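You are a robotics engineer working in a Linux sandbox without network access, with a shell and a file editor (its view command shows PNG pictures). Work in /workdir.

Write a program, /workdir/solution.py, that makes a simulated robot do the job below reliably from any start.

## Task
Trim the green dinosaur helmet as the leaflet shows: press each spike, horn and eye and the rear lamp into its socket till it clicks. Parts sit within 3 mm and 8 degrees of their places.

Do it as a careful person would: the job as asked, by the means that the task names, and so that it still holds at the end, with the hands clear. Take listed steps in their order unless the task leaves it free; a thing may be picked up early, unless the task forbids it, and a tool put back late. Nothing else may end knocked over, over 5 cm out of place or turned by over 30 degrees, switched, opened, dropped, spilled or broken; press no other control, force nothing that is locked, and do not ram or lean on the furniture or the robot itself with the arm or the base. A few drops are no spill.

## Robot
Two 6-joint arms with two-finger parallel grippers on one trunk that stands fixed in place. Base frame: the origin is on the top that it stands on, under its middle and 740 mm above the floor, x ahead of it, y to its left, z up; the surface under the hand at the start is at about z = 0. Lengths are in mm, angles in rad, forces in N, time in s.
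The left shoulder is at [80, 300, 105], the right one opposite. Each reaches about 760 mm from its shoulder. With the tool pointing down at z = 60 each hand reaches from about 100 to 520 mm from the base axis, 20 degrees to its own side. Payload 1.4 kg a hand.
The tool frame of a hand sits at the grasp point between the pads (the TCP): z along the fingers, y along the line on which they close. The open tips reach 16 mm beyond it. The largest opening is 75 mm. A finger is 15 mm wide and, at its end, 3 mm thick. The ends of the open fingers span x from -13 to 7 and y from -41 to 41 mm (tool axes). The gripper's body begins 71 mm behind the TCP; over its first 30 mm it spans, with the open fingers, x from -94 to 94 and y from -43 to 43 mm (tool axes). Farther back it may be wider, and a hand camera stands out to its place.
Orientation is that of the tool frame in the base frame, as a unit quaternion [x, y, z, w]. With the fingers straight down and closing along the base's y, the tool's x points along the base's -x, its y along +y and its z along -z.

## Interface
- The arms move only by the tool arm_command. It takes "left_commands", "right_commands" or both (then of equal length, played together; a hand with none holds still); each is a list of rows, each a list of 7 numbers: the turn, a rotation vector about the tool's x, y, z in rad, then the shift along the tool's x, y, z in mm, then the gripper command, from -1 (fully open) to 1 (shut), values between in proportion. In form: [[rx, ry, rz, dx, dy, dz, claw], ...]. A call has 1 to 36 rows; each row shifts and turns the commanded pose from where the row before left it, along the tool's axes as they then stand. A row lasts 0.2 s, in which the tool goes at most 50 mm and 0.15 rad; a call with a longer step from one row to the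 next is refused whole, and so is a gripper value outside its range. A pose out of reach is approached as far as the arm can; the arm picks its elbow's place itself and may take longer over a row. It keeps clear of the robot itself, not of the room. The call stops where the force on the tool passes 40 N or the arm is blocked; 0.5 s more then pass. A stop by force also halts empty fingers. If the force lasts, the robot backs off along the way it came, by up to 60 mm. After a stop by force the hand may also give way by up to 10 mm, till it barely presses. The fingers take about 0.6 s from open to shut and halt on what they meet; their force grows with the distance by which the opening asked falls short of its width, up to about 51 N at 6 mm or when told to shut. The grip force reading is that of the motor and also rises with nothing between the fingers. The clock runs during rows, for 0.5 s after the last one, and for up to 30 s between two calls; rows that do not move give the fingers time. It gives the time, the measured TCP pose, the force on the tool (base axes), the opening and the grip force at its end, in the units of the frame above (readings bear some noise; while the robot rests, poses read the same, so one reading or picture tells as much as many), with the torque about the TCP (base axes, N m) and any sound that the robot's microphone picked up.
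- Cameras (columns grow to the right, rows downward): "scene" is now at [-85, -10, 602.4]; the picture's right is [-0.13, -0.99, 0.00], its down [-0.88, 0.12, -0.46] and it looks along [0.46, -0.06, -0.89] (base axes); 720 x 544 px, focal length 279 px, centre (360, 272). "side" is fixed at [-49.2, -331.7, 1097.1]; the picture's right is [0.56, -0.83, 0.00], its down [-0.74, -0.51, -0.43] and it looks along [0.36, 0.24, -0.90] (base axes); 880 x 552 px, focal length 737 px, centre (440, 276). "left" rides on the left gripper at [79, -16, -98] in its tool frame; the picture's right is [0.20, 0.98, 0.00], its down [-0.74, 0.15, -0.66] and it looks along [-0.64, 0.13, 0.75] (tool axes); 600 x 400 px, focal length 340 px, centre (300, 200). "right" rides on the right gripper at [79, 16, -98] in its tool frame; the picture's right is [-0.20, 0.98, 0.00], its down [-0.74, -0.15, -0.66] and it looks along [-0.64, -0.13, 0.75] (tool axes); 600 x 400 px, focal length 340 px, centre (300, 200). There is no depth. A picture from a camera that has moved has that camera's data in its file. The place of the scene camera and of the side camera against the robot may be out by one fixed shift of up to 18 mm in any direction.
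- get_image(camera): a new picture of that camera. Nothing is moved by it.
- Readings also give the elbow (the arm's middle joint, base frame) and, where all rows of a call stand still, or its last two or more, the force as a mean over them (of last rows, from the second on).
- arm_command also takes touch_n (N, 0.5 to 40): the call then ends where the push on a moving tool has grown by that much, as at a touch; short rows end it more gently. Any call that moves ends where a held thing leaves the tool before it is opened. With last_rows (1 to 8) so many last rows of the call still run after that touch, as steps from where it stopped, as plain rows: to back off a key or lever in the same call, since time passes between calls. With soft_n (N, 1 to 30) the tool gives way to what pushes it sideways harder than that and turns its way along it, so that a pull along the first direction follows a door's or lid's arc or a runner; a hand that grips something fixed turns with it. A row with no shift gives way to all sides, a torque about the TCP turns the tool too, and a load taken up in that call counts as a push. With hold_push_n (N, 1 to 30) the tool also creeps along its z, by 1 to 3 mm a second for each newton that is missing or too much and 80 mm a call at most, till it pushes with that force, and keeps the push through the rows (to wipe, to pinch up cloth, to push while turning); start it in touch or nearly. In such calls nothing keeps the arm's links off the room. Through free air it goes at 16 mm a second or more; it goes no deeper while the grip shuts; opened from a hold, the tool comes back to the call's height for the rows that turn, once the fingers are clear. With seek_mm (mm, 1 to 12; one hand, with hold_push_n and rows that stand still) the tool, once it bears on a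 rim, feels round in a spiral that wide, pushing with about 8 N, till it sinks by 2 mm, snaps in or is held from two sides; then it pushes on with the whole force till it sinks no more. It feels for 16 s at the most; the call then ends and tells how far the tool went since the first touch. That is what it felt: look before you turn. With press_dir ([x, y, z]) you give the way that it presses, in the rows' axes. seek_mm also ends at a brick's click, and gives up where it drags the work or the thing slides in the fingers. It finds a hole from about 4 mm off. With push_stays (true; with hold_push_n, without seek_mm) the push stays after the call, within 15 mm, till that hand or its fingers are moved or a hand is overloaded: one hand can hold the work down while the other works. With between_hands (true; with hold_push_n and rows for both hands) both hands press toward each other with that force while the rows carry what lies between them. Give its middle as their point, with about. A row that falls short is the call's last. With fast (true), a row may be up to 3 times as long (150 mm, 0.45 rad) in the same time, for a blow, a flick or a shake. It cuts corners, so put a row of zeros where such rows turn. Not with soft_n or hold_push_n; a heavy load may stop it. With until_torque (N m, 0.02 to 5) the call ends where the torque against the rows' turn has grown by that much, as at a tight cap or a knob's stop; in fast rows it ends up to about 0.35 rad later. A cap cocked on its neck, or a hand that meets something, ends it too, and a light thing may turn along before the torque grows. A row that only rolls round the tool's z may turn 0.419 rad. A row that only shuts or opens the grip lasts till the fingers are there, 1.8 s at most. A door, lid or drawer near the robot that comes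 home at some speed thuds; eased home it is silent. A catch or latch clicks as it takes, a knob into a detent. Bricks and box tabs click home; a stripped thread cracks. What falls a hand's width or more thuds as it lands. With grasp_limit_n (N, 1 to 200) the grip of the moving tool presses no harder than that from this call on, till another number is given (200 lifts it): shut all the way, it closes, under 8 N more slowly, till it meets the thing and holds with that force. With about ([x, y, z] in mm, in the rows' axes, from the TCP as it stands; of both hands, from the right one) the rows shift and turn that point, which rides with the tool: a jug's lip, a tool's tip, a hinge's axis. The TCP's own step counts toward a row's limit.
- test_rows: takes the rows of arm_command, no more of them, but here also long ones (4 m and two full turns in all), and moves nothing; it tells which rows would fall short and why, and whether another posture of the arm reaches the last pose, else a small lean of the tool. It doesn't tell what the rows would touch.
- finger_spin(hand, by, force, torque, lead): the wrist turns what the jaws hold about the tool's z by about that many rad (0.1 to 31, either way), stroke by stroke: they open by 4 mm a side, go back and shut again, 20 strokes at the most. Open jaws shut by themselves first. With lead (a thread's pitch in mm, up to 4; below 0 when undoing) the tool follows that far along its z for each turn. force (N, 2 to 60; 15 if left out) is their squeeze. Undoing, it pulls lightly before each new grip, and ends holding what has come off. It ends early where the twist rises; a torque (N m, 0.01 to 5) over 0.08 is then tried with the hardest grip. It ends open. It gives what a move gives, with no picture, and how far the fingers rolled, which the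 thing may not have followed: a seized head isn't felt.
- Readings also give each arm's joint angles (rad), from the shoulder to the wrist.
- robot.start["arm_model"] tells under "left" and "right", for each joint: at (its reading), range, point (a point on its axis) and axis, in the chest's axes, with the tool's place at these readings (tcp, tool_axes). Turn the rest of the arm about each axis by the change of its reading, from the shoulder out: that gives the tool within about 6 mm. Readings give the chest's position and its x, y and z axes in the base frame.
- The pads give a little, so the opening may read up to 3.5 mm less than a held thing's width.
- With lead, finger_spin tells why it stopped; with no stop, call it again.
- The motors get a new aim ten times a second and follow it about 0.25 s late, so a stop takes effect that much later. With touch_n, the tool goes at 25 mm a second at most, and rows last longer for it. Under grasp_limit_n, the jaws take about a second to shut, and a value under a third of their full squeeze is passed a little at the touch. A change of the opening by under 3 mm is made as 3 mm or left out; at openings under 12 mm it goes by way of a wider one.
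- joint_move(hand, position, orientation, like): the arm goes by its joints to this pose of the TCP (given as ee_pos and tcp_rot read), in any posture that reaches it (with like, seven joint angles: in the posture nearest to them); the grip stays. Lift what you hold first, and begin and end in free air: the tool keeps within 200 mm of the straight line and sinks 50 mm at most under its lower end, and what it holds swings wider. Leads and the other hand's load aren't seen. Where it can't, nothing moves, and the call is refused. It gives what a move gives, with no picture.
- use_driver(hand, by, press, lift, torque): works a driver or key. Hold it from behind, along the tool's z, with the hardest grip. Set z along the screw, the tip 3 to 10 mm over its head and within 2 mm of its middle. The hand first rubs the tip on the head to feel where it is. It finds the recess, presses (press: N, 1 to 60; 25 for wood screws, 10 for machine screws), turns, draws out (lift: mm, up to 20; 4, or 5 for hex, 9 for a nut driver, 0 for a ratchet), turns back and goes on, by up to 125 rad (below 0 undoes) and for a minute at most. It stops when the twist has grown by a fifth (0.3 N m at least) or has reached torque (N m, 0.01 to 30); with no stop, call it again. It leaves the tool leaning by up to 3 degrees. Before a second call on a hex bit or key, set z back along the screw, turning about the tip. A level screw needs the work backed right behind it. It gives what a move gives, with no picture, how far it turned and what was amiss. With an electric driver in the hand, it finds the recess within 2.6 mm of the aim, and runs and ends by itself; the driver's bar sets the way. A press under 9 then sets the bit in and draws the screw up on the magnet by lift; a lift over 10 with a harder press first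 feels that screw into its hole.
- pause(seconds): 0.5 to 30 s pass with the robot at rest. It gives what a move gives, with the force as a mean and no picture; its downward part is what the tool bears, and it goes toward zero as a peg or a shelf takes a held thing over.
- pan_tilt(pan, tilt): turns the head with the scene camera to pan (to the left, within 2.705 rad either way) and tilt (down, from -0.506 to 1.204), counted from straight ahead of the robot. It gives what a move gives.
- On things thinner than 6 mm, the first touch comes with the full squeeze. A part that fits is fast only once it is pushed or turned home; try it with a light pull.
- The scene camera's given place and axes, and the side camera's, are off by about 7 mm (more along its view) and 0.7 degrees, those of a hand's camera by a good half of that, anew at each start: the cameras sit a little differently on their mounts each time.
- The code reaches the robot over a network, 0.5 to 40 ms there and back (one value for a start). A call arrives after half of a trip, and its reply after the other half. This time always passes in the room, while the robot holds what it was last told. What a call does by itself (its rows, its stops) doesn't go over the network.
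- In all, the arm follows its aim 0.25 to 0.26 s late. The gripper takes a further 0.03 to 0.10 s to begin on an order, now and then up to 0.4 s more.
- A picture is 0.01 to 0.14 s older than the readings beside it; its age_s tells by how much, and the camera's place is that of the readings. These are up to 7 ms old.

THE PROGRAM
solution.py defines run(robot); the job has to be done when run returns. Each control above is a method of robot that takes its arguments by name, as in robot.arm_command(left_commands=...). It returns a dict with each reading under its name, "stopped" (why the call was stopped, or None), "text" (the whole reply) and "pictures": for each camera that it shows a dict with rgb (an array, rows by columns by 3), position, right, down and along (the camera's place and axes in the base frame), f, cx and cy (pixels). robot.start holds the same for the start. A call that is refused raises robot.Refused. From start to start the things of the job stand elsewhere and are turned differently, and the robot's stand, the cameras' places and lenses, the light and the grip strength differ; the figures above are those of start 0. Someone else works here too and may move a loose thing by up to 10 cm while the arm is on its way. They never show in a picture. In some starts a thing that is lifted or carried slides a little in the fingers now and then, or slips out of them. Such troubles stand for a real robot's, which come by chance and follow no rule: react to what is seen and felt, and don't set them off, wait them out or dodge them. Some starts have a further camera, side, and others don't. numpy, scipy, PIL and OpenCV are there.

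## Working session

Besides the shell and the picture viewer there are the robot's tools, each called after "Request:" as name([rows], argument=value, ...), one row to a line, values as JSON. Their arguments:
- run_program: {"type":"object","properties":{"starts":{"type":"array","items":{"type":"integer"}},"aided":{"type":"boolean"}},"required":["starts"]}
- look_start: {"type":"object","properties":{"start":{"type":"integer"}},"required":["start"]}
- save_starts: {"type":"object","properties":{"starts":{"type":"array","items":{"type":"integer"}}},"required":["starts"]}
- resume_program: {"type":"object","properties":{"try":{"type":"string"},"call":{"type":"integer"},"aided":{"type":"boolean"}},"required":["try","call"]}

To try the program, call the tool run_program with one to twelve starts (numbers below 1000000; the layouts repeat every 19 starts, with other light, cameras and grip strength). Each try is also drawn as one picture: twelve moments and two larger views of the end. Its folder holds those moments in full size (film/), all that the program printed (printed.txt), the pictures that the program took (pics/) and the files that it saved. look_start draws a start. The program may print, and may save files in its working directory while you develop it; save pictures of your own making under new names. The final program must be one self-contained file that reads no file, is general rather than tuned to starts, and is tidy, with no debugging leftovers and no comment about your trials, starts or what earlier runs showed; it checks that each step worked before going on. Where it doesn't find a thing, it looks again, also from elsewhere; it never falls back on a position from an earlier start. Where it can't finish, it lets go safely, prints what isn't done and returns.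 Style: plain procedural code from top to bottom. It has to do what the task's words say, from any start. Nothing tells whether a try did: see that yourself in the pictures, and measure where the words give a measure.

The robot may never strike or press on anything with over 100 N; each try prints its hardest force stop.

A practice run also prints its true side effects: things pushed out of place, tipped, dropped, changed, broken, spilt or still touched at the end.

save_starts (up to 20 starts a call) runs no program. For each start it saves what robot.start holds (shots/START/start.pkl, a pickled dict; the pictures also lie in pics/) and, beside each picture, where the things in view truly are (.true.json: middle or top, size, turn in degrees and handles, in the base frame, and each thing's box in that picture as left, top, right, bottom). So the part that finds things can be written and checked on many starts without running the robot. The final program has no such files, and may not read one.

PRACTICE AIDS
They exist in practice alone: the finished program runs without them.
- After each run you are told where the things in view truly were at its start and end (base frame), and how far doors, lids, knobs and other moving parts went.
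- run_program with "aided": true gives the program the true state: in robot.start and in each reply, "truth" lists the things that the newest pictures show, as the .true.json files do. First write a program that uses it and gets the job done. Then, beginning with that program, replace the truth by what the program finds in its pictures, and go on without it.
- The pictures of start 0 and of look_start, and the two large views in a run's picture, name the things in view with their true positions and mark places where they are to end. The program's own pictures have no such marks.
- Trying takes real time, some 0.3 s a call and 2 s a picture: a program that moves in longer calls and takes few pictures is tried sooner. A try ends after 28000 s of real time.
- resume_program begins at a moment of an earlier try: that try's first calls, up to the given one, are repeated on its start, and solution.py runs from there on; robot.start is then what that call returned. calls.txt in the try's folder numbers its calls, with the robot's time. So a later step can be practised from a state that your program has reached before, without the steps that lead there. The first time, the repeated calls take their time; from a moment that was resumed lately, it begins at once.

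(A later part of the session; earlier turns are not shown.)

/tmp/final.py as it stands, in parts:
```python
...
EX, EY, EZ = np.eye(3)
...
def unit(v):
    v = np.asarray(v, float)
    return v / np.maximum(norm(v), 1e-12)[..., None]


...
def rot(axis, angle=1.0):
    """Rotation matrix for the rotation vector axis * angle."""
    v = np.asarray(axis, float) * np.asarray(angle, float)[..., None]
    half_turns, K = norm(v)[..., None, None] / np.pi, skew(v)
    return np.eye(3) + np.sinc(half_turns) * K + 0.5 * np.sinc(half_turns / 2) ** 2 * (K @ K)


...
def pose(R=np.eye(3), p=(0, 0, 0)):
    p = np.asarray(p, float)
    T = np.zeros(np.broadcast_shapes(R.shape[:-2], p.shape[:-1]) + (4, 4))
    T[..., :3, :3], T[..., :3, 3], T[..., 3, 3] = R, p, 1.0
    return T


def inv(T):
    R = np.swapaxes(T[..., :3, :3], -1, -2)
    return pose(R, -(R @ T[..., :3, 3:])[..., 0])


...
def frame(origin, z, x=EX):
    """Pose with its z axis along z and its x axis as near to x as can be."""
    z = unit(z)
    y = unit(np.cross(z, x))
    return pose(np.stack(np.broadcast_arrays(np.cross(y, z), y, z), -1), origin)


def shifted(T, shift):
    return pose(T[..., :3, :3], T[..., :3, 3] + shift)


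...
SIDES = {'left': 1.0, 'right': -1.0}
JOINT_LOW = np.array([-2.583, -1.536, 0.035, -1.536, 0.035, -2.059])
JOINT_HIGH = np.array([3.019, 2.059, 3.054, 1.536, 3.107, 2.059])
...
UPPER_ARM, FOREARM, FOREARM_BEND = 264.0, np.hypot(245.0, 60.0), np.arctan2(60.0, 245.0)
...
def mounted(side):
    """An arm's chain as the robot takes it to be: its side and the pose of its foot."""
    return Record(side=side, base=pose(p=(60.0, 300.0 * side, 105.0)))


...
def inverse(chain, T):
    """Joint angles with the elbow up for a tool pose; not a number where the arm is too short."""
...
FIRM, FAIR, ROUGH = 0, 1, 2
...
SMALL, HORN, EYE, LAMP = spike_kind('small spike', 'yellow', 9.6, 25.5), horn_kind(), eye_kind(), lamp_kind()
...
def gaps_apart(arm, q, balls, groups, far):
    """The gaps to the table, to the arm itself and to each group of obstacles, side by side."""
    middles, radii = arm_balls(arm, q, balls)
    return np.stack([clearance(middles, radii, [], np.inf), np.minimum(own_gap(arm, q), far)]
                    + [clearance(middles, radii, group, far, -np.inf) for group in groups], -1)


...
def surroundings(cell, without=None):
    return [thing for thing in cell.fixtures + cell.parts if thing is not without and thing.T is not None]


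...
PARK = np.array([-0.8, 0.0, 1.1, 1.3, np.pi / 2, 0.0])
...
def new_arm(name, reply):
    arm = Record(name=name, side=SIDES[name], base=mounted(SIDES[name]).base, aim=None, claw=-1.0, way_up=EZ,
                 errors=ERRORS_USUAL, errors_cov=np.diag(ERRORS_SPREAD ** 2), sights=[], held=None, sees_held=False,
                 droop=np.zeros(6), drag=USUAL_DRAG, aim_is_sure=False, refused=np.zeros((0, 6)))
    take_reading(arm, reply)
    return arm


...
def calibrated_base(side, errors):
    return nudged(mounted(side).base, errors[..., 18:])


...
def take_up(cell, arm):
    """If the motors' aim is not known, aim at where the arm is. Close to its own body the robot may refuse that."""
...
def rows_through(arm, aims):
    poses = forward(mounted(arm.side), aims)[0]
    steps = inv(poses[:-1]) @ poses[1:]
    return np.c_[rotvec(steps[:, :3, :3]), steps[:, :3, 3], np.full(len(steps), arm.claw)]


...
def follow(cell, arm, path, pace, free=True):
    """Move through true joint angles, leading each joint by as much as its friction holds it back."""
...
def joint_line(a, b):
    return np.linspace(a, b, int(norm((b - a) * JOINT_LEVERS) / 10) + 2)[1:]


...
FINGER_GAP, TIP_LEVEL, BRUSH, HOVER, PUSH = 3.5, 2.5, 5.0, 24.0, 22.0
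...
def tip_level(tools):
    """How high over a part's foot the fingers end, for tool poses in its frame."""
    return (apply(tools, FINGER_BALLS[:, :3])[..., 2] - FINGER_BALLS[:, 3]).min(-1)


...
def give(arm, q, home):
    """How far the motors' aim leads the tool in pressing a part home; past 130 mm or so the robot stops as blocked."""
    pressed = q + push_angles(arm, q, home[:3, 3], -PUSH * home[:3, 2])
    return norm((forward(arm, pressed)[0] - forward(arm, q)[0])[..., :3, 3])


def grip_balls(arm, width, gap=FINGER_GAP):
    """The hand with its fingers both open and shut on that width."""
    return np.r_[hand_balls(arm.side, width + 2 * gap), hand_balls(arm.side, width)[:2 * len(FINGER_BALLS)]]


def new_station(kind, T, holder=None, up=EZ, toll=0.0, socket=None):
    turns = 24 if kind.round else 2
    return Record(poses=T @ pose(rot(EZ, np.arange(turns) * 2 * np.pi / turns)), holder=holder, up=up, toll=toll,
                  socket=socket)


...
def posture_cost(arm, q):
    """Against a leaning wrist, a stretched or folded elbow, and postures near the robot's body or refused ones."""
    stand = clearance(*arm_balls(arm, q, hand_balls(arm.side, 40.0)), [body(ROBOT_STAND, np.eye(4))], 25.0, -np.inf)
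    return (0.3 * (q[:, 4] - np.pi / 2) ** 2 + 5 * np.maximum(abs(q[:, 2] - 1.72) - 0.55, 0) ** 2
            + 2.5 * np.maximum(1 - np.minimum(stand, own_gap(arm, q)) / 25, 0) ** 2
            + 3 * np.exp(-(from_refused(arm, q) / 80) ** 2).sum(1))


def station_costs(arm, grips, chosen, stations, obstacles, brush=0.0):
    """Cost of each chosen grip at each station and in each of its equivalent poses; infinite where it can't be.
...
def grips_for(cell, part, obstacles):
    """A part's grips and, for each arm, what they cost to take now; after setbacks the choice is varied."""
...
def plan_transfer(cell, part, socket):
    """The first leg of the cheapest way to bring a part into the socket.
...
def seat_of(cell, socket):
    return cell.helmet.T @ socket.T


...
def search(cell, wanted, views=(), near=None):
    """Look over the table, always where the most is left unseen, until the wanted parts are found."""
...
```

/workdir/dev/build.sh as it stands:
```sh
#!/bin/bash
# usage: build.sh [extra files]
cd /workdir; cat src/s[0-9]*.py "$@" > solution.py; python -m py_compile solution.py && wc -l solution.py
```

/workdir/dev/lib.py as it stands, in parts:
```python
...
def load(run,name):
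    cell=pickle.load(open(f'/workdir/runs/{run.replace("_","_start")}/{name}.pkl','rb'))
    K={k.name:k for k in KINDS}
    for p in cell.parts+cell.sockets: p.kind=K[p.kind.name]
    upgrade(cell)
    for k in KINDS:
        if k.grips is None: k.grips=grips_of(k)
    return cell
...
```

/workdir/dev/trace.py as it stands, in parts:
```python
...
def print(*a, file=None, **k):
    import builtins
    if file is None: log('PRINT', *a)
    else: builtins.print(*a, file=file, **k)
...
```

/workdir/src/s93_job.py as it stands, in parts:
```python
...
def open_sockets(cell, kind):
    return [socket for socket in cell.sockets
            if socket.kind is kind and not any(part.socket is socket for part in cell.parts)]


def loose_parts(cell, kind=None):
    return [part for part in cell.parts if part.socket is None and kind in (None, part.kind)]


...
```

View /workdir/v/a.jpg

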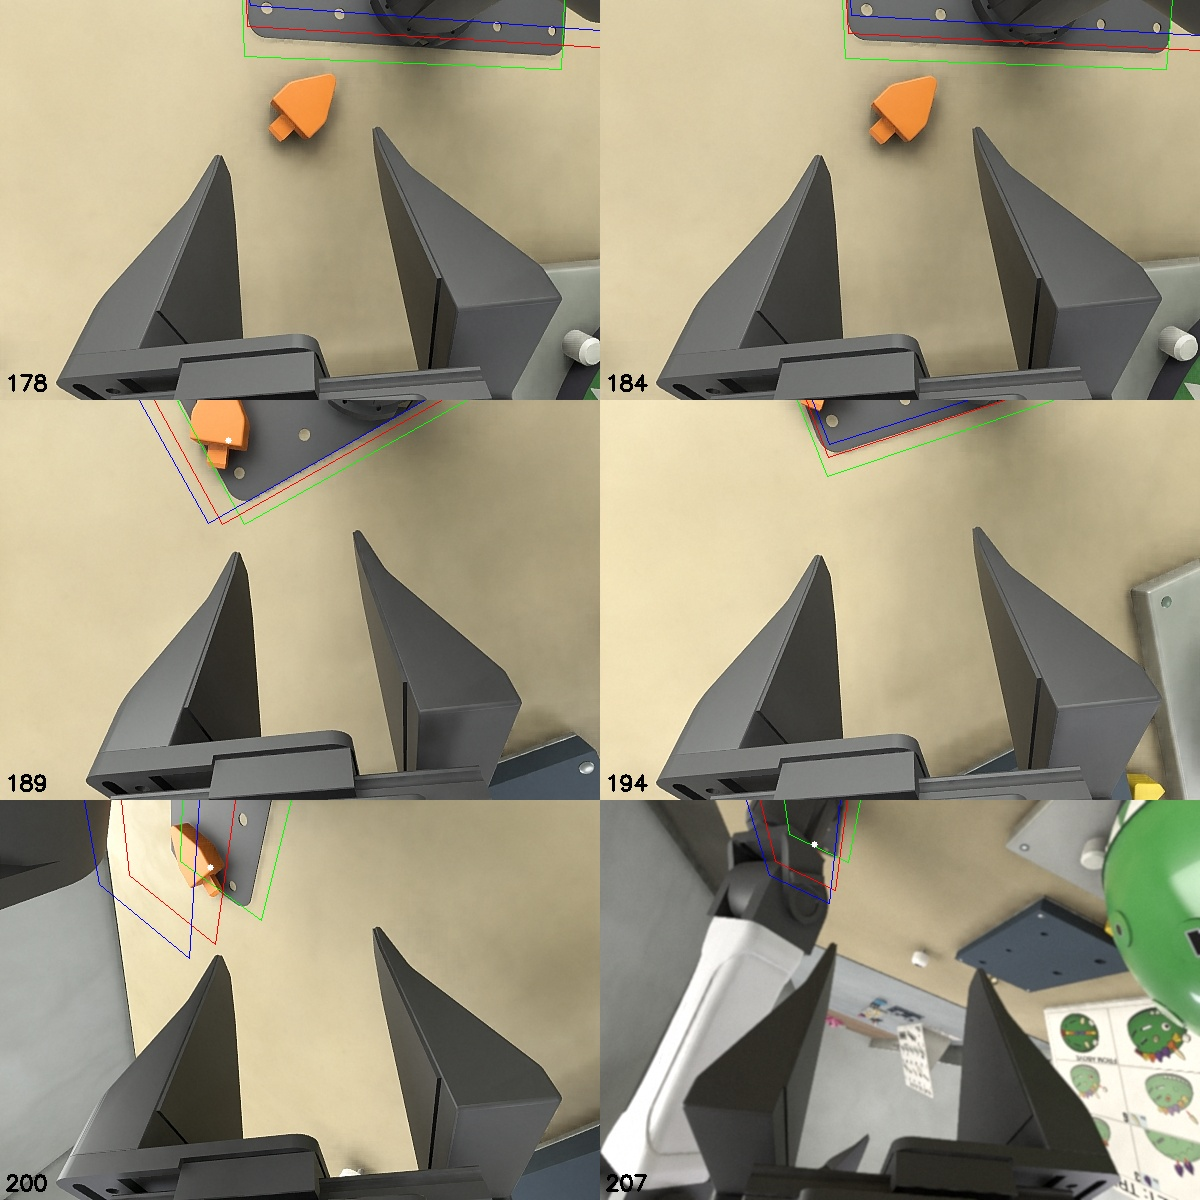

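```bash
cd /workdir; cat > dev/probe9.py <<'E'


def run(robot):
    np.set_printoptions(precision=1, suppress=True, linewidth=200)
    cell = Record(robot=robot, arms=[new_arm(name, robot.start) for name in SIDES], clicked=False)
    arm = cell.arms[1]
    take_up(cell, arm)
    print('sure', arm.aim_is_sure)
    follow(cell, arm, joint_line(arm.q, PARK), 30.0)
    chain = mounted(-1.0)
    shown = 0
    for (x, y) in [(56, -385), (56, -400), (56, -420), (56, -440), (56, -370), (90, -385), (110, -385), (130, -385), (110, -340), (130, -300), (150, -300), (56, -215), (56,-190)]:
        line = []
        for lean in (10, 25, 40, 55):
            for roll in (0, 90):
                out = unit(np.array([x - 60.0, y + 300.0, 0.0]))
                z = -EZ * np.cos(np.radians(lean)) - out * np.sin(np.radians(lean))
                R = frame((0, 0, 0), z, -out)[:3, :3] @ rot(EZ, np.radians(roll))
                zs = np.array([120, 100, 80, 70, 60, 50, 40, 30, 20, 10, 3.0])
                tips = np.array([x, y, 0.0]) + zs[:, None] * EZ
                q = inverse(chain, pose(R, tips - 15 * z))
                ok = (np.minimum(q - JOINT_LOW, JOINT_HIGH - q).min(1) > 0.02)
                if not ok.any():
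                    line.append('  --'); continue
                q, zs = q[ok], zs[ok]
                pre = np.linspace(arm.aim, q[0], 12)
                rows = rows_through(arm, np.r_[pre, q[1:]])
                rows[:, 6] = 0.3
                try:
                    text = robot.test_rows(right_commands=rows.tolist())['text']
                except robot.Refused as e:
                    line.append(' ref'); continue
                m = re.search(r'short: row (\d+)', text)
                if m and shown < 4:
                    shown += 1; print(text)
                if m:
                    k = int(m[1]) - 11
                    line.append(' pre' if k < 0 else f'S{zs[k]:3.0f}')
                else:
                    line.append(f' {zs[-1]:3.0f}')
        print(x, y, ' '.join(line))
E
dev/build.sh dev/probe9.py
```

```text
2384 solution.py
```

Request:
resume_program(try="031_start58", call=3)

```text
start 58: the program ran to its end; ended at 12 s after 105 calls; force stops 0; side effects: none; picture: runs/032_start58/film.png
truly, at the start (base frame, mm): small spike middle [190.0, 186.0, 6.0], turned 51.0 degrees; medium spike middle [131.0, -372.0, 6.0], turned 68.0 degrees; tall spike middle [408.0, 80.0, 33.0], turned -90.0 degrees; tall spike middle [333.0, -460.0, 33.0], turned -90.0 degrees; medium spike middle [397.0, 315.0, 6.0], turned 51.0 degrees; small spike middle [384.0, -267.0, 6.0], turned -121.0 degrees; dinosaur horn middle [456.0, 112.0, 25.0], turned -53.0 degrees; dinosaur horn middle [391.0, -546.0, 9.0], turned -179.0 degrees; dinosaur eye middle [542.0, -12.0, 16.0], turned 165.0 degrees; dinosaur eye middle [263.0, -559.0, 16.0], turned -43.0 degrees; rear lamp middle [115.0, -43.0, 15.0], turned -65.0 degrees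; dinosaur helmet middle [370.0, -120.0, 78.0], turned -90.0 degrees; leaflet middle [630.0, -371.0, 133.0], turned -92.0 degrees
truly, at the end (base frame, mm): small spike middle [190.0, 186.0, 6.0], turned 51.0 degrees; medium spike middle [131.0, -372.0, 6.0], turned 68.0 degrees; tall spike middle [408.0, 80.0, 33.0], turned -90.0 degrees; tall spike middle [333.0, -460.0, 33.0], turned -90.0 degrees; medium spike middle [397.0, 315.0, 6.0], turned 51.0 degrees; small spike middle [384.0, -267.0, 6.0], turned -121.0 degrees; dinosaur horn middle [456.0, 112.0, 25.0], turned -53.0 degrees; dinosaur horn middle [391.0, -546.0, 9.0], turned -179.0 degrees; dinosaur eye middle [542.0, -12.0, 16.0], turned 165.0 degrees; dinosaur eye middle [263.0, -559.0, 16.0], turned -43.0 degrees; rear lamp middle [115.0, -43.0, 15.0], turned -65.0 degrees; leaflet middle [630.0, -371.0, 133.0], turned -92.0 degrees
sure True
right hand would fall short: row 12, 13, 14, 15, 16, 17, 18, 19, 20 (row 12: the arm would meet the robot's body; short by 12.0 mm and 0.0 rad; no clear posture reaches the last pose from here)
right hand would fall short: row 11, 12, 13, 14, 15, 16, 17, 18, 19 (row 11: the arm would meet the robot's body; short by 31.0 mm and 0.227 rad; no clear posture reaches the last pose from here)
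right hand would fall short: row 13, 14, 15, 16, 17, 18, 19 (row 13: the arm would meet the robot's body; short by 4.0 mm and 0.0 rad; no clear posture reaches the last pose from here; it does with the tool turned by [0.192, 0.157, 0.07] rad about the base axes)
right hand would fall short: row 11, 12, 13, 14, 15, 16, 17 (row 11: the arm would meet the robot's body; short by 20.0 mm and 0.14 rad; no clear posture reaches the last pose from here)
56 -385 S 80 S 80 S 60 S 60 S 60 S 50 S 50  pre
56 -400 S 60 S 80 S 50 S 70    3 S 30    3  pre
56 -420 S 40 S 50    3 S 40    3 S 30    3 S 10
56 -440 S  3 S 50    3 S 40    3 S 30    3   --
56 -370 S100  pre S 80  pre S 60 S 50 S 60  pre
90 -385 S 80 S 80 S 60 S 70 S 60 S 30 S 50  pre
110 -385 S 70 S 80 S 50 S 70 S 50 S 30 S 40 S 20
130 -385 S 50 S 60    3 S 30    3 S 20    3    3
110 -340 S 80  pre S 80  pre S 70 S 50 S 60 S 30
130 -300 S100  pre S 80  pre S 50 S 50    3    3
150 -300 S 80 S 80 S 40 S 70    3 S 50    3    3
56 -215 S 80 S 80 S 60 S 60 S 60 S 50 S 50  pre
56 -190 S 50 S 60 S  3 S 40 S 50 S 30 S 30 S 10
```

```bash
cd /workdir; tail -42 runs/031_start56/trace.txt | cut -c1-200; grep -n "out of reach" runs/03[01]*/trace.txt runs/029*/trace.txt | grep SETB
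```

```text
           ~~~~~~~~^^^^^^^^^^^^
  File "solution.py", line 2307, in fit_kind
    move_part(cell, part, socket)
    ~~~~~~~~~^^^^^^^^^^^^^^^^^^^^
  File "solution.py", line 2272, in move_part
    deliver(cell, plan)
    ~~~~~~~^^^^^^^^^^^^
  File "solution.py", line 2365, in <lambda>
    old = G_[name]; G_[name] = lambda *a, **k: fn(old, *a, **k)
                                               ~~^^^^^^^^^^^^^^
  File "solution.py", line 2423, in _
    snap(cell, f'c{TR.calls}'); log('DELIVER', desc(plan)); old(cell, plan)
                                                            ~~~^^^^^^^^^^^^
  File "solution.py", line 2198, in deliver
    seat(cell, arm, station, goal)
    ~~~~^^^^^^^^^^^^^^^^^^^^^^^^^^
  File "solution.py", line 2165, in seat
    watched = call_watcher(cell, arm, goal)
  File "solution.py", line 2023, in call_watcher
    watch, cost = watch_pose(cell, arm, goal)
                  ~~~~~~~~~~^^^^^^^^^^^^^^^^^
  File "solution.py", line 2365, in <lambda>
    old = G_[name]; G_[name] = lambda *a, **k: fn(old, *a, **k)
                                               ~~^^^^^^^^^^^^^^
  File "solution.py", line 2434, in _
    w, c = old(cell, arm, goal); log('  watch', f'{c:.1f}'); return w, c
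           ~~~^^^^^^^^^^^^^^^^^
  File "solution.py", line 2012, in watch_pose
    blockers = surroundings(cell, arm.held) + list(arm_in_sight(arm, joints_for(arm, tool)))
                                                   ~~~~~~~~~~~~^^^^^^^^^^^^^^^^^^^^^^^^^^^^
  File "solution.py", line 1091, in arm_in_sight
    return body(hand_shape(arm.opening), forward(arm, q)[0]), body(arm_body(arm, q, 0.0).shape[1:], np.eye(4))
                                                                   ~~~~~~~~^^^^^^^^^^^^^
  File "solution.py", line 476, in arm_body
    return body([solid(group.reshape(-1, 3)) for group in groups], np.eye(4))
                 ~~~~~^^^^^^^^^^^^^^^^^^^^^^
  File "solution.py", line 176, in solid
    hull = ConvexHull(points)
  File "scipy/spatial/_qhull.pyx", line 2492, in scipy.spatial._qhull.ConvexHull.__init__
  File "scipy/spatial/_qhull.pyx", line 284, in scipy.spatial._qhull._Qhull.__init__
ValueError: Points cannot contain NaN

runs/030_start45/trace.txt:708: 1796 #1125 SETBACK a pose is out of reach
runs/030_start45/trace.txt:710: 1799 #1127 SETBACK a pose is out of reach
runs/030_start45/trace.txt:738: 1908 #1188 SETBACK a pose is out of reachgrep: runs/029*/trace.txt: No such file or directory
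```

```bash
cd /workdir; cat dev/h5.py; cat > dev/p2.py <<'E'
from lib import *
import os
# elbow angle at the socket for all socket deliveries of recent batches
for d in sorted(glob.glob('/workdir/runs/03[01]_start*')):
    sends=pickle.load(open(d+'/sends.pkl','rb'))
    tr=open(d+'/trace.txt').read().split('\n')
    out=[]
    dl=[(int(re.search(r'#(\d+)',l)[1]),l) for l in tr if 'DELIVER' in l or 'PICK' in l]
    for (c,l),(c2,_) in zip(dl,dl[1:]+[(1e9,'')]):
        name='left' if ' left ' in l else 'right'
        qs=np.array([s[7] for s in sends if c<s[0]<=c2 and s[1]==name and s[2] in('settle','enter','press_home','pick','seat','deliver','let_go','glide')or c<s[0]<=c2 and s[1]==name and s[3]=='press'])
        if len(qs) and qs[:,2].min()<0.8: print(d[-11:],f'{qs[:,2].min():.2f}',l[6:90],'calls',c2-c if c2<1e9 else '')
E
cd dev; OMP_NUM_THREADS=1 python p2.py
```

```text
import sys; sys.path.insert(0,'/workdir/dev')
from lib import *
for snap in sys.argv[1:]:
    cell=load('030_44',snap); cell.random=np.random.default_rng(0)
    part=loose_parts(cell,EYE)[0]; s=open_sockets(cell,EYE)[0]
    p=plan_transfer(cell,part,s); g=EYE.grips
    G=inv(p.arm.in_hand) if p.arm.held is not None else g.T[p.grip]
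    out=[snap,p.arm.name,np.degrees(g.pitch[p.grip]).round(),'S' if p.station.socket else 'T',round(float(p.cost),1),cell.setbacks,len(p.arm.refused)]
    if p.station.socket:
        tool=p.goal@G; C=tool@camera_mount(p.arm.side,p.arm.errors); q=inverse(p.arm,tool)
        out+=['cam',C[:3,3].round(),'crowd',crowding_cost(p.arm,tool[None],surroundings(cell,part)).round(1),'q',q.round(2),'give',give(p.arm,q,p.goal).round(),'post',posture_cost(p.arm,q[None]).round(1),'blind',blind_cost(p.arm,tool[None],g.pitch[[p.grip]]), 'tool',tool[:3,2].round(2)]
    print(*out,flush=True)
print([t.T[:3,3].round() for t in trim(cell) if t.kind is EYE])
030_start40 0.79 #811 PICK eye right w27 p-30 c0.3 ->S 2.3 [ 286.4 -207.2   91.6] calls 12
030_start40 0.76 #904 DELIVER lamp left w22 p80 c1.3 ->S 3.9 [ 463.5 -163.5  100.0] calls 
030_start43 0.78 #989 DELIVER lamp left w22 p80 c1.3 ->S 4.0 [ 455.3 -174.8  100.3] calls 
030_start45 0.78 #741 DELIVER horn left w19 p0 c0.0 ->S 1.4 [ 334.9 -172.5  122.6] calls 46
030_start45 0.48 #1116 DELIVER lamp left w22 p80 c1.3 ->S 8.9 [ 462.9 -219.9  100.5] calls 11
030_start45 0.79 #1245 DELIVER lamp left w22 p85 c1.1 ->S 15.7 [ 462.9 -219.9  100.5] calls 
030_start54 0.56 #1323 DELIVER lamp left w22 p80 c1.3 ->S 5.2 [ 461.6 -174.5  100.2] calls 
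031_start48 0.65 #1084 DELIVER lamp left w22 p85 c1.0 ->S 6.4 [ 467.1 -218.5  100.3] calls Traceback (most recent call last):
  File "/workdir/dev/p2.py", line 8, in <module>
    dl=[(int(re.search(r'#(\d+)',l)[1]),l) for l in tr if 'DELIVER' in l or 'PICK' in l]
             ~~~~~~~~~~~~~~~~~~~~~~^^^
TypeError: 'NoneType' object is not subscriptable
```

```bash
cd /workdir; grep -n "lamp" runs/031_start56/trace.txt | tail -8 | cut -c1-200; sed -n '/DELIVER lamp/,/Traceback/p' runs/031_start56/trace.txt | tail -8 | cut -c1-200; grep -n "PICK\|DELIVER\|SETB" runs/030_start45/trace.txt | tail -14 | cut -c1-150; cat > dev/p3.py <<'E'
from lib import *
def desc(p):
    if p is None: return None
    g, st = p.part.kind.grips, p.station
    s=f"{p.part.kind.name} {p.arm.name} w{g.width[p.grip]:.0f} p{np.degrees(g.pitch[p.grip]):.0f} c{g.cost[p.grip]:.1f} ->{'X' if st is None else 'S' if st.socket else 'H' if st.holder else 'T'} {p.cost:.1f}"
    if st is not None:
        G=inv(p.arm.in_hand) if p.arm.held is not None else g.T[p.grip]
        s+=f" q {inverse(p.arm,p.goal@G)} hover {inverse(p.arm,shifted(p.goal@G,HOVER*st.up))[2]:.2f}"
    return s
def options(cell,part,socket,top=8):
    obstacles,home=surroundings(cell,part),seat_of(cell,socket)
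    grips,start,first=grips_for(cell,part,obstacles)
    last=new_station(part.kind,home,cell.helmet,home[:3,2],socket=socket)
    for a,arm in enumerate(cell.arms):
        c=station_costs(arm,grips,grips.grade==FIRM,[last],obstacles)[0]
        tot=c+(0.6*(grips.pitch-0.45)**2+0.4*np.maximum(TIP_LEVEL-tip_level(grips.T),0)+2*grips.cost)[:,None]
        seen=set()
        for o in np.argsort(tot.ravel())[:np.isfinite(tot).sum()]:
            g,k=np.unravel_index(o,tot.shape); key=(round(grips.width[g]),round(grips.pitch[g]*12),k)
            if key in seen: continue
            seen.add(key)
            if len(seen)>top: break
            T=last.poses[k]@grips.T[g]; q=inverse(arm,T)
            print(f'   {arm.name} w{grips.width[g]:.0f} p{np.degrees(grips.pitch[g]):.0f} k{k} tot {tot[g,k]:.1f} st {c[g,k]:.1f} post {posture_cost(arm,q[None])[0]:.1f} give {give(arm,q,home):.0f} q',q,f'hover {inverse(arm,shifted(T,HOVER*home[:3,2]))[2]:.2f}')
if __name__=='__main__':
  for run,snap in [a.split(':') for a in sys.argv[1:]]:
    cell=load(run,snap); cell.random=np.random.default_rng(0)
    part=loose_parts(cell,LAMP)[0]; s=open_sockets(cell,LAMP)[0]
    print(run,snap,desc(plan_transfer(cell,part,s))); options(cell,part,s,5)
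E
cd dev; OMP_NUM_THREADS=1 python p3.py 031_56:c981 031_56:c994 030_45:c1116
```

```text
655: 1427 #948  examine lamp 0.75 [168.1  46.2  11.9] ov239
656: 1427 #948 inspect lamp [168.1  46.2  11.9] tilt 1 moved [0.5 2.0 1.1]
657: 1427 #948 PICK lamp left w22 p-40 c0.0 ->T 9.5 [500.0 216.9  20.6]
662: 1459 #964 DELIVER lamp left w22 p-40 c0.0 ->T 9.5 [500.0 216.9  20.6]
667: 1494 #981  examine lamp 0.72 [505.6 215.3  20.6] ov244
668: 1494 #981 inspect lamp [505.6 215.3  20.6] tilt 90 moved [ 4.1 -1.9 -1.2]
669: 1494 #981 PICK lamp left w22 p85 c1.0 ->S 6.6 [ 458.5 -223.2  100.6]
674: 1512 #994 DELIVER lamp left w22 p85 c1.0 ->S 6.4 [ 458.5 -223.2  100.6]
 1504 #985  anchor black 0.71/87 hand [ 0.1 -0.1  0.0][0.1 0.0 1.4] thing [-0.4  0.7 -0.5][ 0.1  0.1 -0.1] ov245
 1506 #987  anchor black 0.70/112 hand [-0.1  0.0 -0.1][-0.4 -1.3 -0.4] thing [0.0 0.0 0.1][0.2 0.6 0.0] ov246
 1510 #991   settle 4 0.5
 1512 #994  held 0.58/92 w20.7 change [ 0.1 -0.3  0.1][ 0.0 -0.2 -0.2] vs plan [ 0.1 -0.3  0.1][ 0.3 -0.2 -0.3] ov247
 1512 #994 DELIVER lamp left w22 p85 c1.0 ->S 6.4 [ 458.5 -223.2  100.6]
 1523 #998  anchor green 0.55/291 hand [-1.0  0.1  1.5][-4.7  5.9  1.0] thing  
 1523 #998  held 0.65/86 w20.7 change [-0.1 -0.5  0.3][-0.5  0.1  1.3] vs plan [ 0.0 -0.8  0.4][-0.2 -0.1  1.0] ov248
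 1523 #998 Traceback (most recent call last):
708: 1796 #1125 SETBACK a pose is out of reach
710: 1799 #1127 SETBACK a pose is out of reach
712: 1799 #1127 DELIVER lamp left w22 p80 c1.3 ->T 13.6 [316.9 300.0  20.6]
718: 1828 #1145 PICK lamp left w22 p80 c1.3 ->S 10.8 [ 462.9 -219.9  100.5]
724: 1850 #1158 DELIVER lamp left w22 p80 c1.3 ->T 15.1 [198.4 122.7  20.6]
730: 1876 #1175 PICK lamp left w22 p80 c1.3 ->S 12.3 [ 462.9 -219.9  100.5]
737: 1899 #1187 DELIVER lamp left w22 p80 c1.3 ->S 12.5 [ 462.9 -219.9  100.5]
738: 1908 #1188 SETBACK a pose is out of reach
740: 1908 #1188 DELIVER lamp left w22 p80 c1.3 ->T 16.7 [198.4 122.7  20.6]
746: 1932 #1204 PICK lamp left w22 p80 c1.3 ->S 14.9 [ 462.9 -219.9  100.5]
753: 1962 #1217 DELIVER lamp left w22 p80 c1.3 ->T 18.6 [316.9 300.0  20.6]
759: 1988 #1234 PICK lamp left w22 p85 c1.1 ->S 15.7 [ 462.9 -219.9  100.5]
766: 2006 #1245 DELIVER lamp left w22 p85 c1.1 ->S 15.7 [ 462.9 -219.9  100.5]
793: 2035 #1268 SETBACK the left arm was stopped: stopped in row 6 (left hand): the arm was blocked; the commanded pose is now the measured one
031_56 c981 lamp left w22 p85 c1.0 ->S 6.6 q [ 0.66  1.16  0.88 -0.38  0.58  0.8 ] hover 0.63
   left w22 p85 k1 tot 6.5 st 3.1 post 0.7 give 161 q [ 0.66  1.16  0.88 -0.38  0.58  0.8 ] hover 0.63
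031_56 c994 lamp left w22 p85 c1.0 ->S 6.4 q [ 0.65  1.17  0.87 -0.36  0.58  0.79] hover 0.61
   left w22 p85 k1 tot 6.4 st 3.0 post 0.8 give 161 q [ 0.65  1.17  0.87 -0.36  0.58  0.79] hover 0.61
030_45 c1116 lamp left w22 p80 c1.3 ->S 5.9 q [ 0.65  1.16  0.84 -0.29  0.51  0.77] hover 0.56
   left w22 p80 k1 tot 5.9 st 2.2 post 0.9 give 150 q [ 0.65  1.16  0.84 -0.29  0.51  0.77] hover 0.56
   left w22 p85 k1 tot 6.1 st 2.6 post 0.4 give 160 q [ 0.66  1.1   1.03 -0.53  0.59  0.87] hover 0.85
```

```bash
cd /workdir/dev; cat > p4.py <<'E'
from p3 import *
def reach(q2): return np.sqrt(UPPER_ARM**2+FOREARM**2+2*UPPER_ARM*FOREARM*np.cos(q2-FOREARM_BEND))
for run,snap in [a.split(':') for a in sys.argv[1:]]:
    cell=load(run,snap); cell.random=np.random.default_rng(0); cell.setbacks=0
    part=loose_parts(cell,LAMP)[0]; socket=open_sockets(cell,LAMP)[0]
    for a in cell.arms: a.held=None; a.base=calibrated_base(a.side,a.errors)
    obstacles,home=surroundings(cell,part),seat_of(cell,socket)
    grips,start,first=grips_for(cell,part,obstacles)
    last=new_station(part.kind,home,cell.helmet,home[:3,2],socket=socket)
    print(run,home[:3,3])
    for a,arm in enumerate(cell.arms):
        c=station_costs(arm,grips,grips.grade==FIRM,[last],obstacles)[0]
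        for g,k in np.argwhere(np.isfinite(c)):
            T=last.poses[k]@grips.T[g]; q=inverse(arm,T); h=inverse(arm,shifted(T,HOVER*home[:3,2]))
            print(f'   {arm.name} w{grips.width[g]:.0f} p{np.degrees(grips.pitch[g]):.0f} k{k} gc {grips.cost[g]:.2f} tip {tip_level(grips.T[g]):.1f} st {c[g,k]:.1f} give {give(arm,q,home):.0f} q',q,f'spare {516.2-reach(h[2]):.1f}',grips.T[g][:3,3])
    # reasons for the others
    arm=cell.arms[0]
    for g in np.flatnonzero((grips.grade==FIRM)&(grips.width<25)&(grips.pitch>1.3)&(grips.pitch<1.8)):
        T=last.poses[1]@grips.T[g]; q=inverse(arm,np.array([T,shifted(T,HOVER*home[:3,2])]))
        if np.isnan(q).any(): print('  nan',np.degrees(grips.pitch[g]),grips.T[g][:3,3]); continue
        gaps=gaps_apart(arm,q,grip_balls(arm,grips.width[g]),[[t] for t in obstacles],20.).min(0)
        print('  ',np.degrees(grips.pitch[g]).round(),grips.T[g][:3,3],f'gc {grips.cost[g]:.2f} spare {516.2-reach(q[1,2]):.1f}',{i:round(float(v),1) for i,v in enumerate(gaps) if v<6})
E
OMP_NUM_THREADS=1 python p4.py 031_56:c981 030_45:c1116 2>&1 | cut -c1-170
```

```text
031_56 [ 458.53 -223.15  100.61]
   left w22 p85 k1 gc 0.99 tip 0.4 st 3.1 give 161 q [ 0.66  1.16  0.88 -0.38  0.58  0.8 ] spare 9.8 [-0.  -6.8  7.6]
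   left w22 p85 k1 gc 1.14 tip 0.6 st 2.9 give 161 q [ 0.65  1.16  0.9  -0.39  0.58  0.8 ] spare 11.1 [-0.   -9.29  7.82]
   left w22 p85 k1 gc 1.57 tip 0.8 st 2.8 give 161 q [ 0.65  1.15  0.91 -0.39  0.57  0.8 ] spare 12.4 [ -0.   -11.78   8.04]
   left w22 p85 k1 gc 2.01 tip 1.1 st 2.7 give 161 q [ 0.65  1.14  0.93 -0.4   0.57  0.8 ] spare 13.7 [ -0.   -14.27   8.26]
  nan 75.0 [-0.   -2.58  3.1 ]
  nan 75.0 [-0.   -4.99  3.75]
  nan 75.0 [-0.   -5.86 10.19]
  nan 75.0 [-0.   -7.41  4.4 ]
  nan 75.0 [-0.   -8.27 10.84]
  nan 75.0 [-0.   -9.82  5.04]
  nan 75.0 [ -0.   -12.24   5.69]
  nan 75.0 [ -0.   -14.65   6.34]
  nan 80.0 [-0.   -2.4   2.89]
  nan 80.0 [-0.   -3.82  9.23]
  nan 80.0 [-0.   -4.87  3.32]
  nan 80.0 [-0.   -6.29  9.66]
  nan 80.0 [-0.   -7.33  3.75]
  nan 80.0 [-0.   -8.75 10.1 ]
  nan 80.0 [-0.   -9.79  4.19]
  nan 80.0 [ -0.   -11.47   9.05]
  nan 80.0 [ -0.   -12.25   4.62]
  nan 80.0 [ -0.   -14.71   5.06]
   85.0 [-0.   -2.21  2.68] gc 1.55 spare 10.5 {2: -3.1, 13: 0.2}
   85.0 [-0.  -4.7  2.9] gc 1.03 spare 11.8 {2: -3.5, 13: 0.6}
   85.0 [-0.  -6.8  7.6] gc 0.99 spare 9.8 {2: 1.3, 13: 2.8}
   85.0 [-0.   -7.19  3.12] gc 0.26 spare 13.1 {2: -2.9, 13: 1.5}
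   85.0 [-0.   -9.29  7.82] gc 1.14 spare 11.1 {2: 1.9, 13: 2.9}
   85.0 [-0.   -9.68  3.34] gc 0.52 spare 14.4 {2: -2.4, 13: 1.6}
   85.0 [ -0.   -11.78   8.04] gc 1.57 spare 12.4 {2: 2.5, 13: 2.9}
   85.0 [ -0.   -12.17   3.56] gc 1.03 spare 15.7 {2: -1.8, 13: 2.2}
   85.0 [ -0.   -14.27   8.26] gc 2.01 spare 13.7 {2: 3.0, 13: 4.1}
   85.0 [ -0.   -14.66   3.77] gc 1.55 spare 17.0 {2: -1.3, 13: 2.7}
   90.0 [-0.  -2.   2.5] gc 1.55 spare 23.9 {2: -5.0, 13: 0.1}
   90.0 [-0.  -4.5  2.5] gc 1.03 spare 25.4 {2: -2.7, 13: 0.2}
   90.0 [-0.  -7.   2.5] gc 0.52 spare 26.9 {2: -2.4, 13: 1.4}
   90.0 [-0.  -9.5  2.5] gc 0.52 spare 28.4 {2: -2.0, 13: 1.4}
   90.0 [ -0.  -12.    2.5] gc 1.03 spare 29.9 {2: -1.7, 13: 1.8}
   90.0 [ -0.  -14.5   2.5] gc 1.55 spare 31.3 {2: -1.3, 13: 2.6}
   100.0 [-0.   -1.54  2.19] gc 1.55 spare 45.6 {2: -24.3, 13: -0.2}
   100.0 [-0.   -4.    1.76] gc 0.90 spare 47.4 {2: -21.9, 13: -0.3}
   100.0 [-0.   -6.46  1.32] gc 0.26 spare 49.1 {2: -19.6, 13: 0.9}
   100.0 [-0.   -8.92  0.89] gc 0.39 spare 50.9 {2: -17.2, 13: 1.2}
   100.0 [ -0.   -11.38   0.45] gc 1.03 spare 52.6 {2: -14.8, 13: 1.0}
   100.0 [ -0.   -13.85   0.02] gc 1.67 spare 54.4 {2: -12.5, 13: 2.4}
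030_45 [ 462.89 -219.9   100.55]
   left w22 p80 k1 gc 1.96 tip 0.8 st 2.7 give 152 q [ 0.66  1.17  0.79 -0.19  0.54  0.71] spare 2.7 [-0.   -3.82  9.23]
   left w22 p80 k1 gc 1.62 tip 1.2 st 2.4 give 152 q [ 0.66  1.16  0.81 -0.2   0.53  0.71] spare 3.8 [-0.   -6.29  9.66]
   left w22 p80 k1 gc 1.29 tip 1.6 st 2.3 give 152 q [ 0.66  1.15  0.83 -0.2   0.53  0.71] spare 4.9 [-0.   -8.75 10.1 ]
   left w22 p80 k1 gc 1.59 tip 0.6 st 2.3 give 152 q [ 0.65  1.14  0.86 -0.22  0.53  0.71] spare 7.2 [ -0.   -11.47   9.05]
   left w22 p85 k1 gc 0.99 tip 0.4 st 2.8 give 161 q [ 0.66  1.1   1.01 -0.45  0.6   0.81] spare 21.2 [-0.  -6.8  7.6]
   left w22 p85 k1 gc 1.14 tip 0.6 st 2.6 give 161 q [ 0.66  1.09  1.02 -0.46  0.59  0.81] spare 22.6 [-0.   -9.29  7.82]
   left w22 p85 k1 gc 1.57 tip 0.8 st 2.5 give 161 q [ 0.66  1.08  1.04 -0.46  0.59  0.81] spare 23.9 [ -0.   -11.78   8.04]
   left w22 p85 k1 gc 2.01 tip 1.1 st 2.4 give 161 q [ 0.65  1.08  1.05 -0.47  0.59  0.81] spare 25.2 [ -0.   -14.27   8.26]
  nan 75.0 [-0.   -2.58  3.1 ]
  nan 75.0 [-0.   -4.99  3.75]
  nan 75.0 [-0.   -5.86 10.19]
  nan 75.0 [-0.   -7.41  4.4 ]
  nan 75.0 [-0.   -8.27 10.84]
  nan 75.0 [-0.   -9.82  5.04]
  nan 75.0 [ -0.   -12.24   5.69]
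  nan 75.0 [ -0.   -14.65   6.34]
   80.0 [-0.   -2.4   2.89] gc 1.55 spare 6.4 {2: -4.2, 12: 0.3}
   80.0 [-0.   -3.82  9.23] gc 1.96 spare 2.7 {2: 1.3, 12: 2.2}
   80.0 [-0.   -4.87  3.32] gc 0.90 spare 7.5 {2: -4.2, 12: 0.9}
   80.0 [-0.   -6.29  9.66] gc 1.62 spare 3.8 {2: 2.1, 12: 3.2}
   80.0 [-0.   -7.33  3.75] gc 0.26 spare 8.6 {2: -3.5, 12: 1.6}
   80.0 [-0.   -8.75 10.1 ] gc 1.29 spare 4.9 {2: 2.9, 12: 3.5}
   80.0 [-0.   -9.79  4.19] gc 0.39 spare 9.7 {2: -2.7, 12: 1.7}
   80.0 [ -0.   -11.47   9.05] gc 1.59 spare 7.2 {2: 2.3, 12: 3.2}
   80.0 [ -0.   -12.25   4.62] gc 1.03 spare 10.9 {2: -1.9, 12: 2.6}
   80.0 [ -0.   -14.71   5.06] gc 1.67 spare 11.9 {2: -1.2, 12: 2.9}
   85.0 [-0.   -2.21  2.68] gc 1.55 spare 21.9 {2: -3.1, 12: 0.2}
   85.0 [-0.  -4.7  2.9] gc 1.03 spare 23.2 {2: -3.5, 12: 0.6}
   85.0 [-0.  -6.8  7.6] gc 0.99 spare 21.2 {2: 1.3, 12: 2.8}
   85.0 [-0.   -7.19  3.12] gc 0.26 spare 24.6 {2: -2.9, 12: 1.5}
   85.0 [-0.   -9.29  7.82] gc 1.14 spare 22.6 {2: 1.9, 12: 2.9}
   85.0 [-0.   -9.68  3.34] gc 0.52 spare 25.9 {2: -2.4, 12: 1.6}
   85.0 [ -0.   -11.78   8.04] gc 1.57 spare 23.9 {2: 2.5, 12: 2.9}
   85.0 [ -0.   -12.17   3.56] gc 1.03 spare 27.2 {2: -1.8, 12: 2.2}
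   85.0 [ -0.   -14.27   8.26] gc 2.01 spare 25.2 {2: 3.0, 12: 4.1}
   85.0 [ -0.   -14.66   3.77] gc 1.55 spare 28.5 {2: -1.3, 12: 2.7}
   90.0 [-0.  -2.   2.5] gc 1.55 spare 35.2 {2: -5.0, 12: 0.1}
   90.0 [-0.  -4.5  2.5] gc 1.03 spare 36.7 {2: -2.7, 12: 0.2}
   90.0 [-0.  -7.   2.5] gc 0.52 spare 38.3 {2: -2.4, 12: 1.4}
   90.0 [-0.  -9.5  2.5] gc 0.52 spare 39.8 {2: -2.0, 12: 1.4}
   90.0 [ -0.  -12.    2.5] gc 1.03 spare 41.3 {2: -1.7, 12: 1.8}
   90.0 [ -0.  -14.5   2.5] gc 1.55 spare 42.8 {2: -1.3, 12: 2.6}
   100.0 [-0.   -1.54  2.19] gc 1.55 spare 56.8 {2: -24.3, 12: -0.2}
   100.0 [-0.   -4.    1.76] gc 0.90 spare 58.6 {2: -21.9, 12: -0.3}
   100.0 [-0.   -6.46  1.32] gc 0.26 spare 60.4 {2: -19.6, 12: 0.9}
   100.0 [-0.   -8.92  0.89] gc 0.39 spare 62.2 {2: -17.2, 12: 1.2}
   100.0 [ -0.   -11.38   0.45] gc 1.03 spare 64.0 {2: -14.8, 12: 1.0}
   100.0 [ -0.   -13.85   0.02] gc 1.67 spare 65.8 {2: -12.5, 12: 2.4}
```

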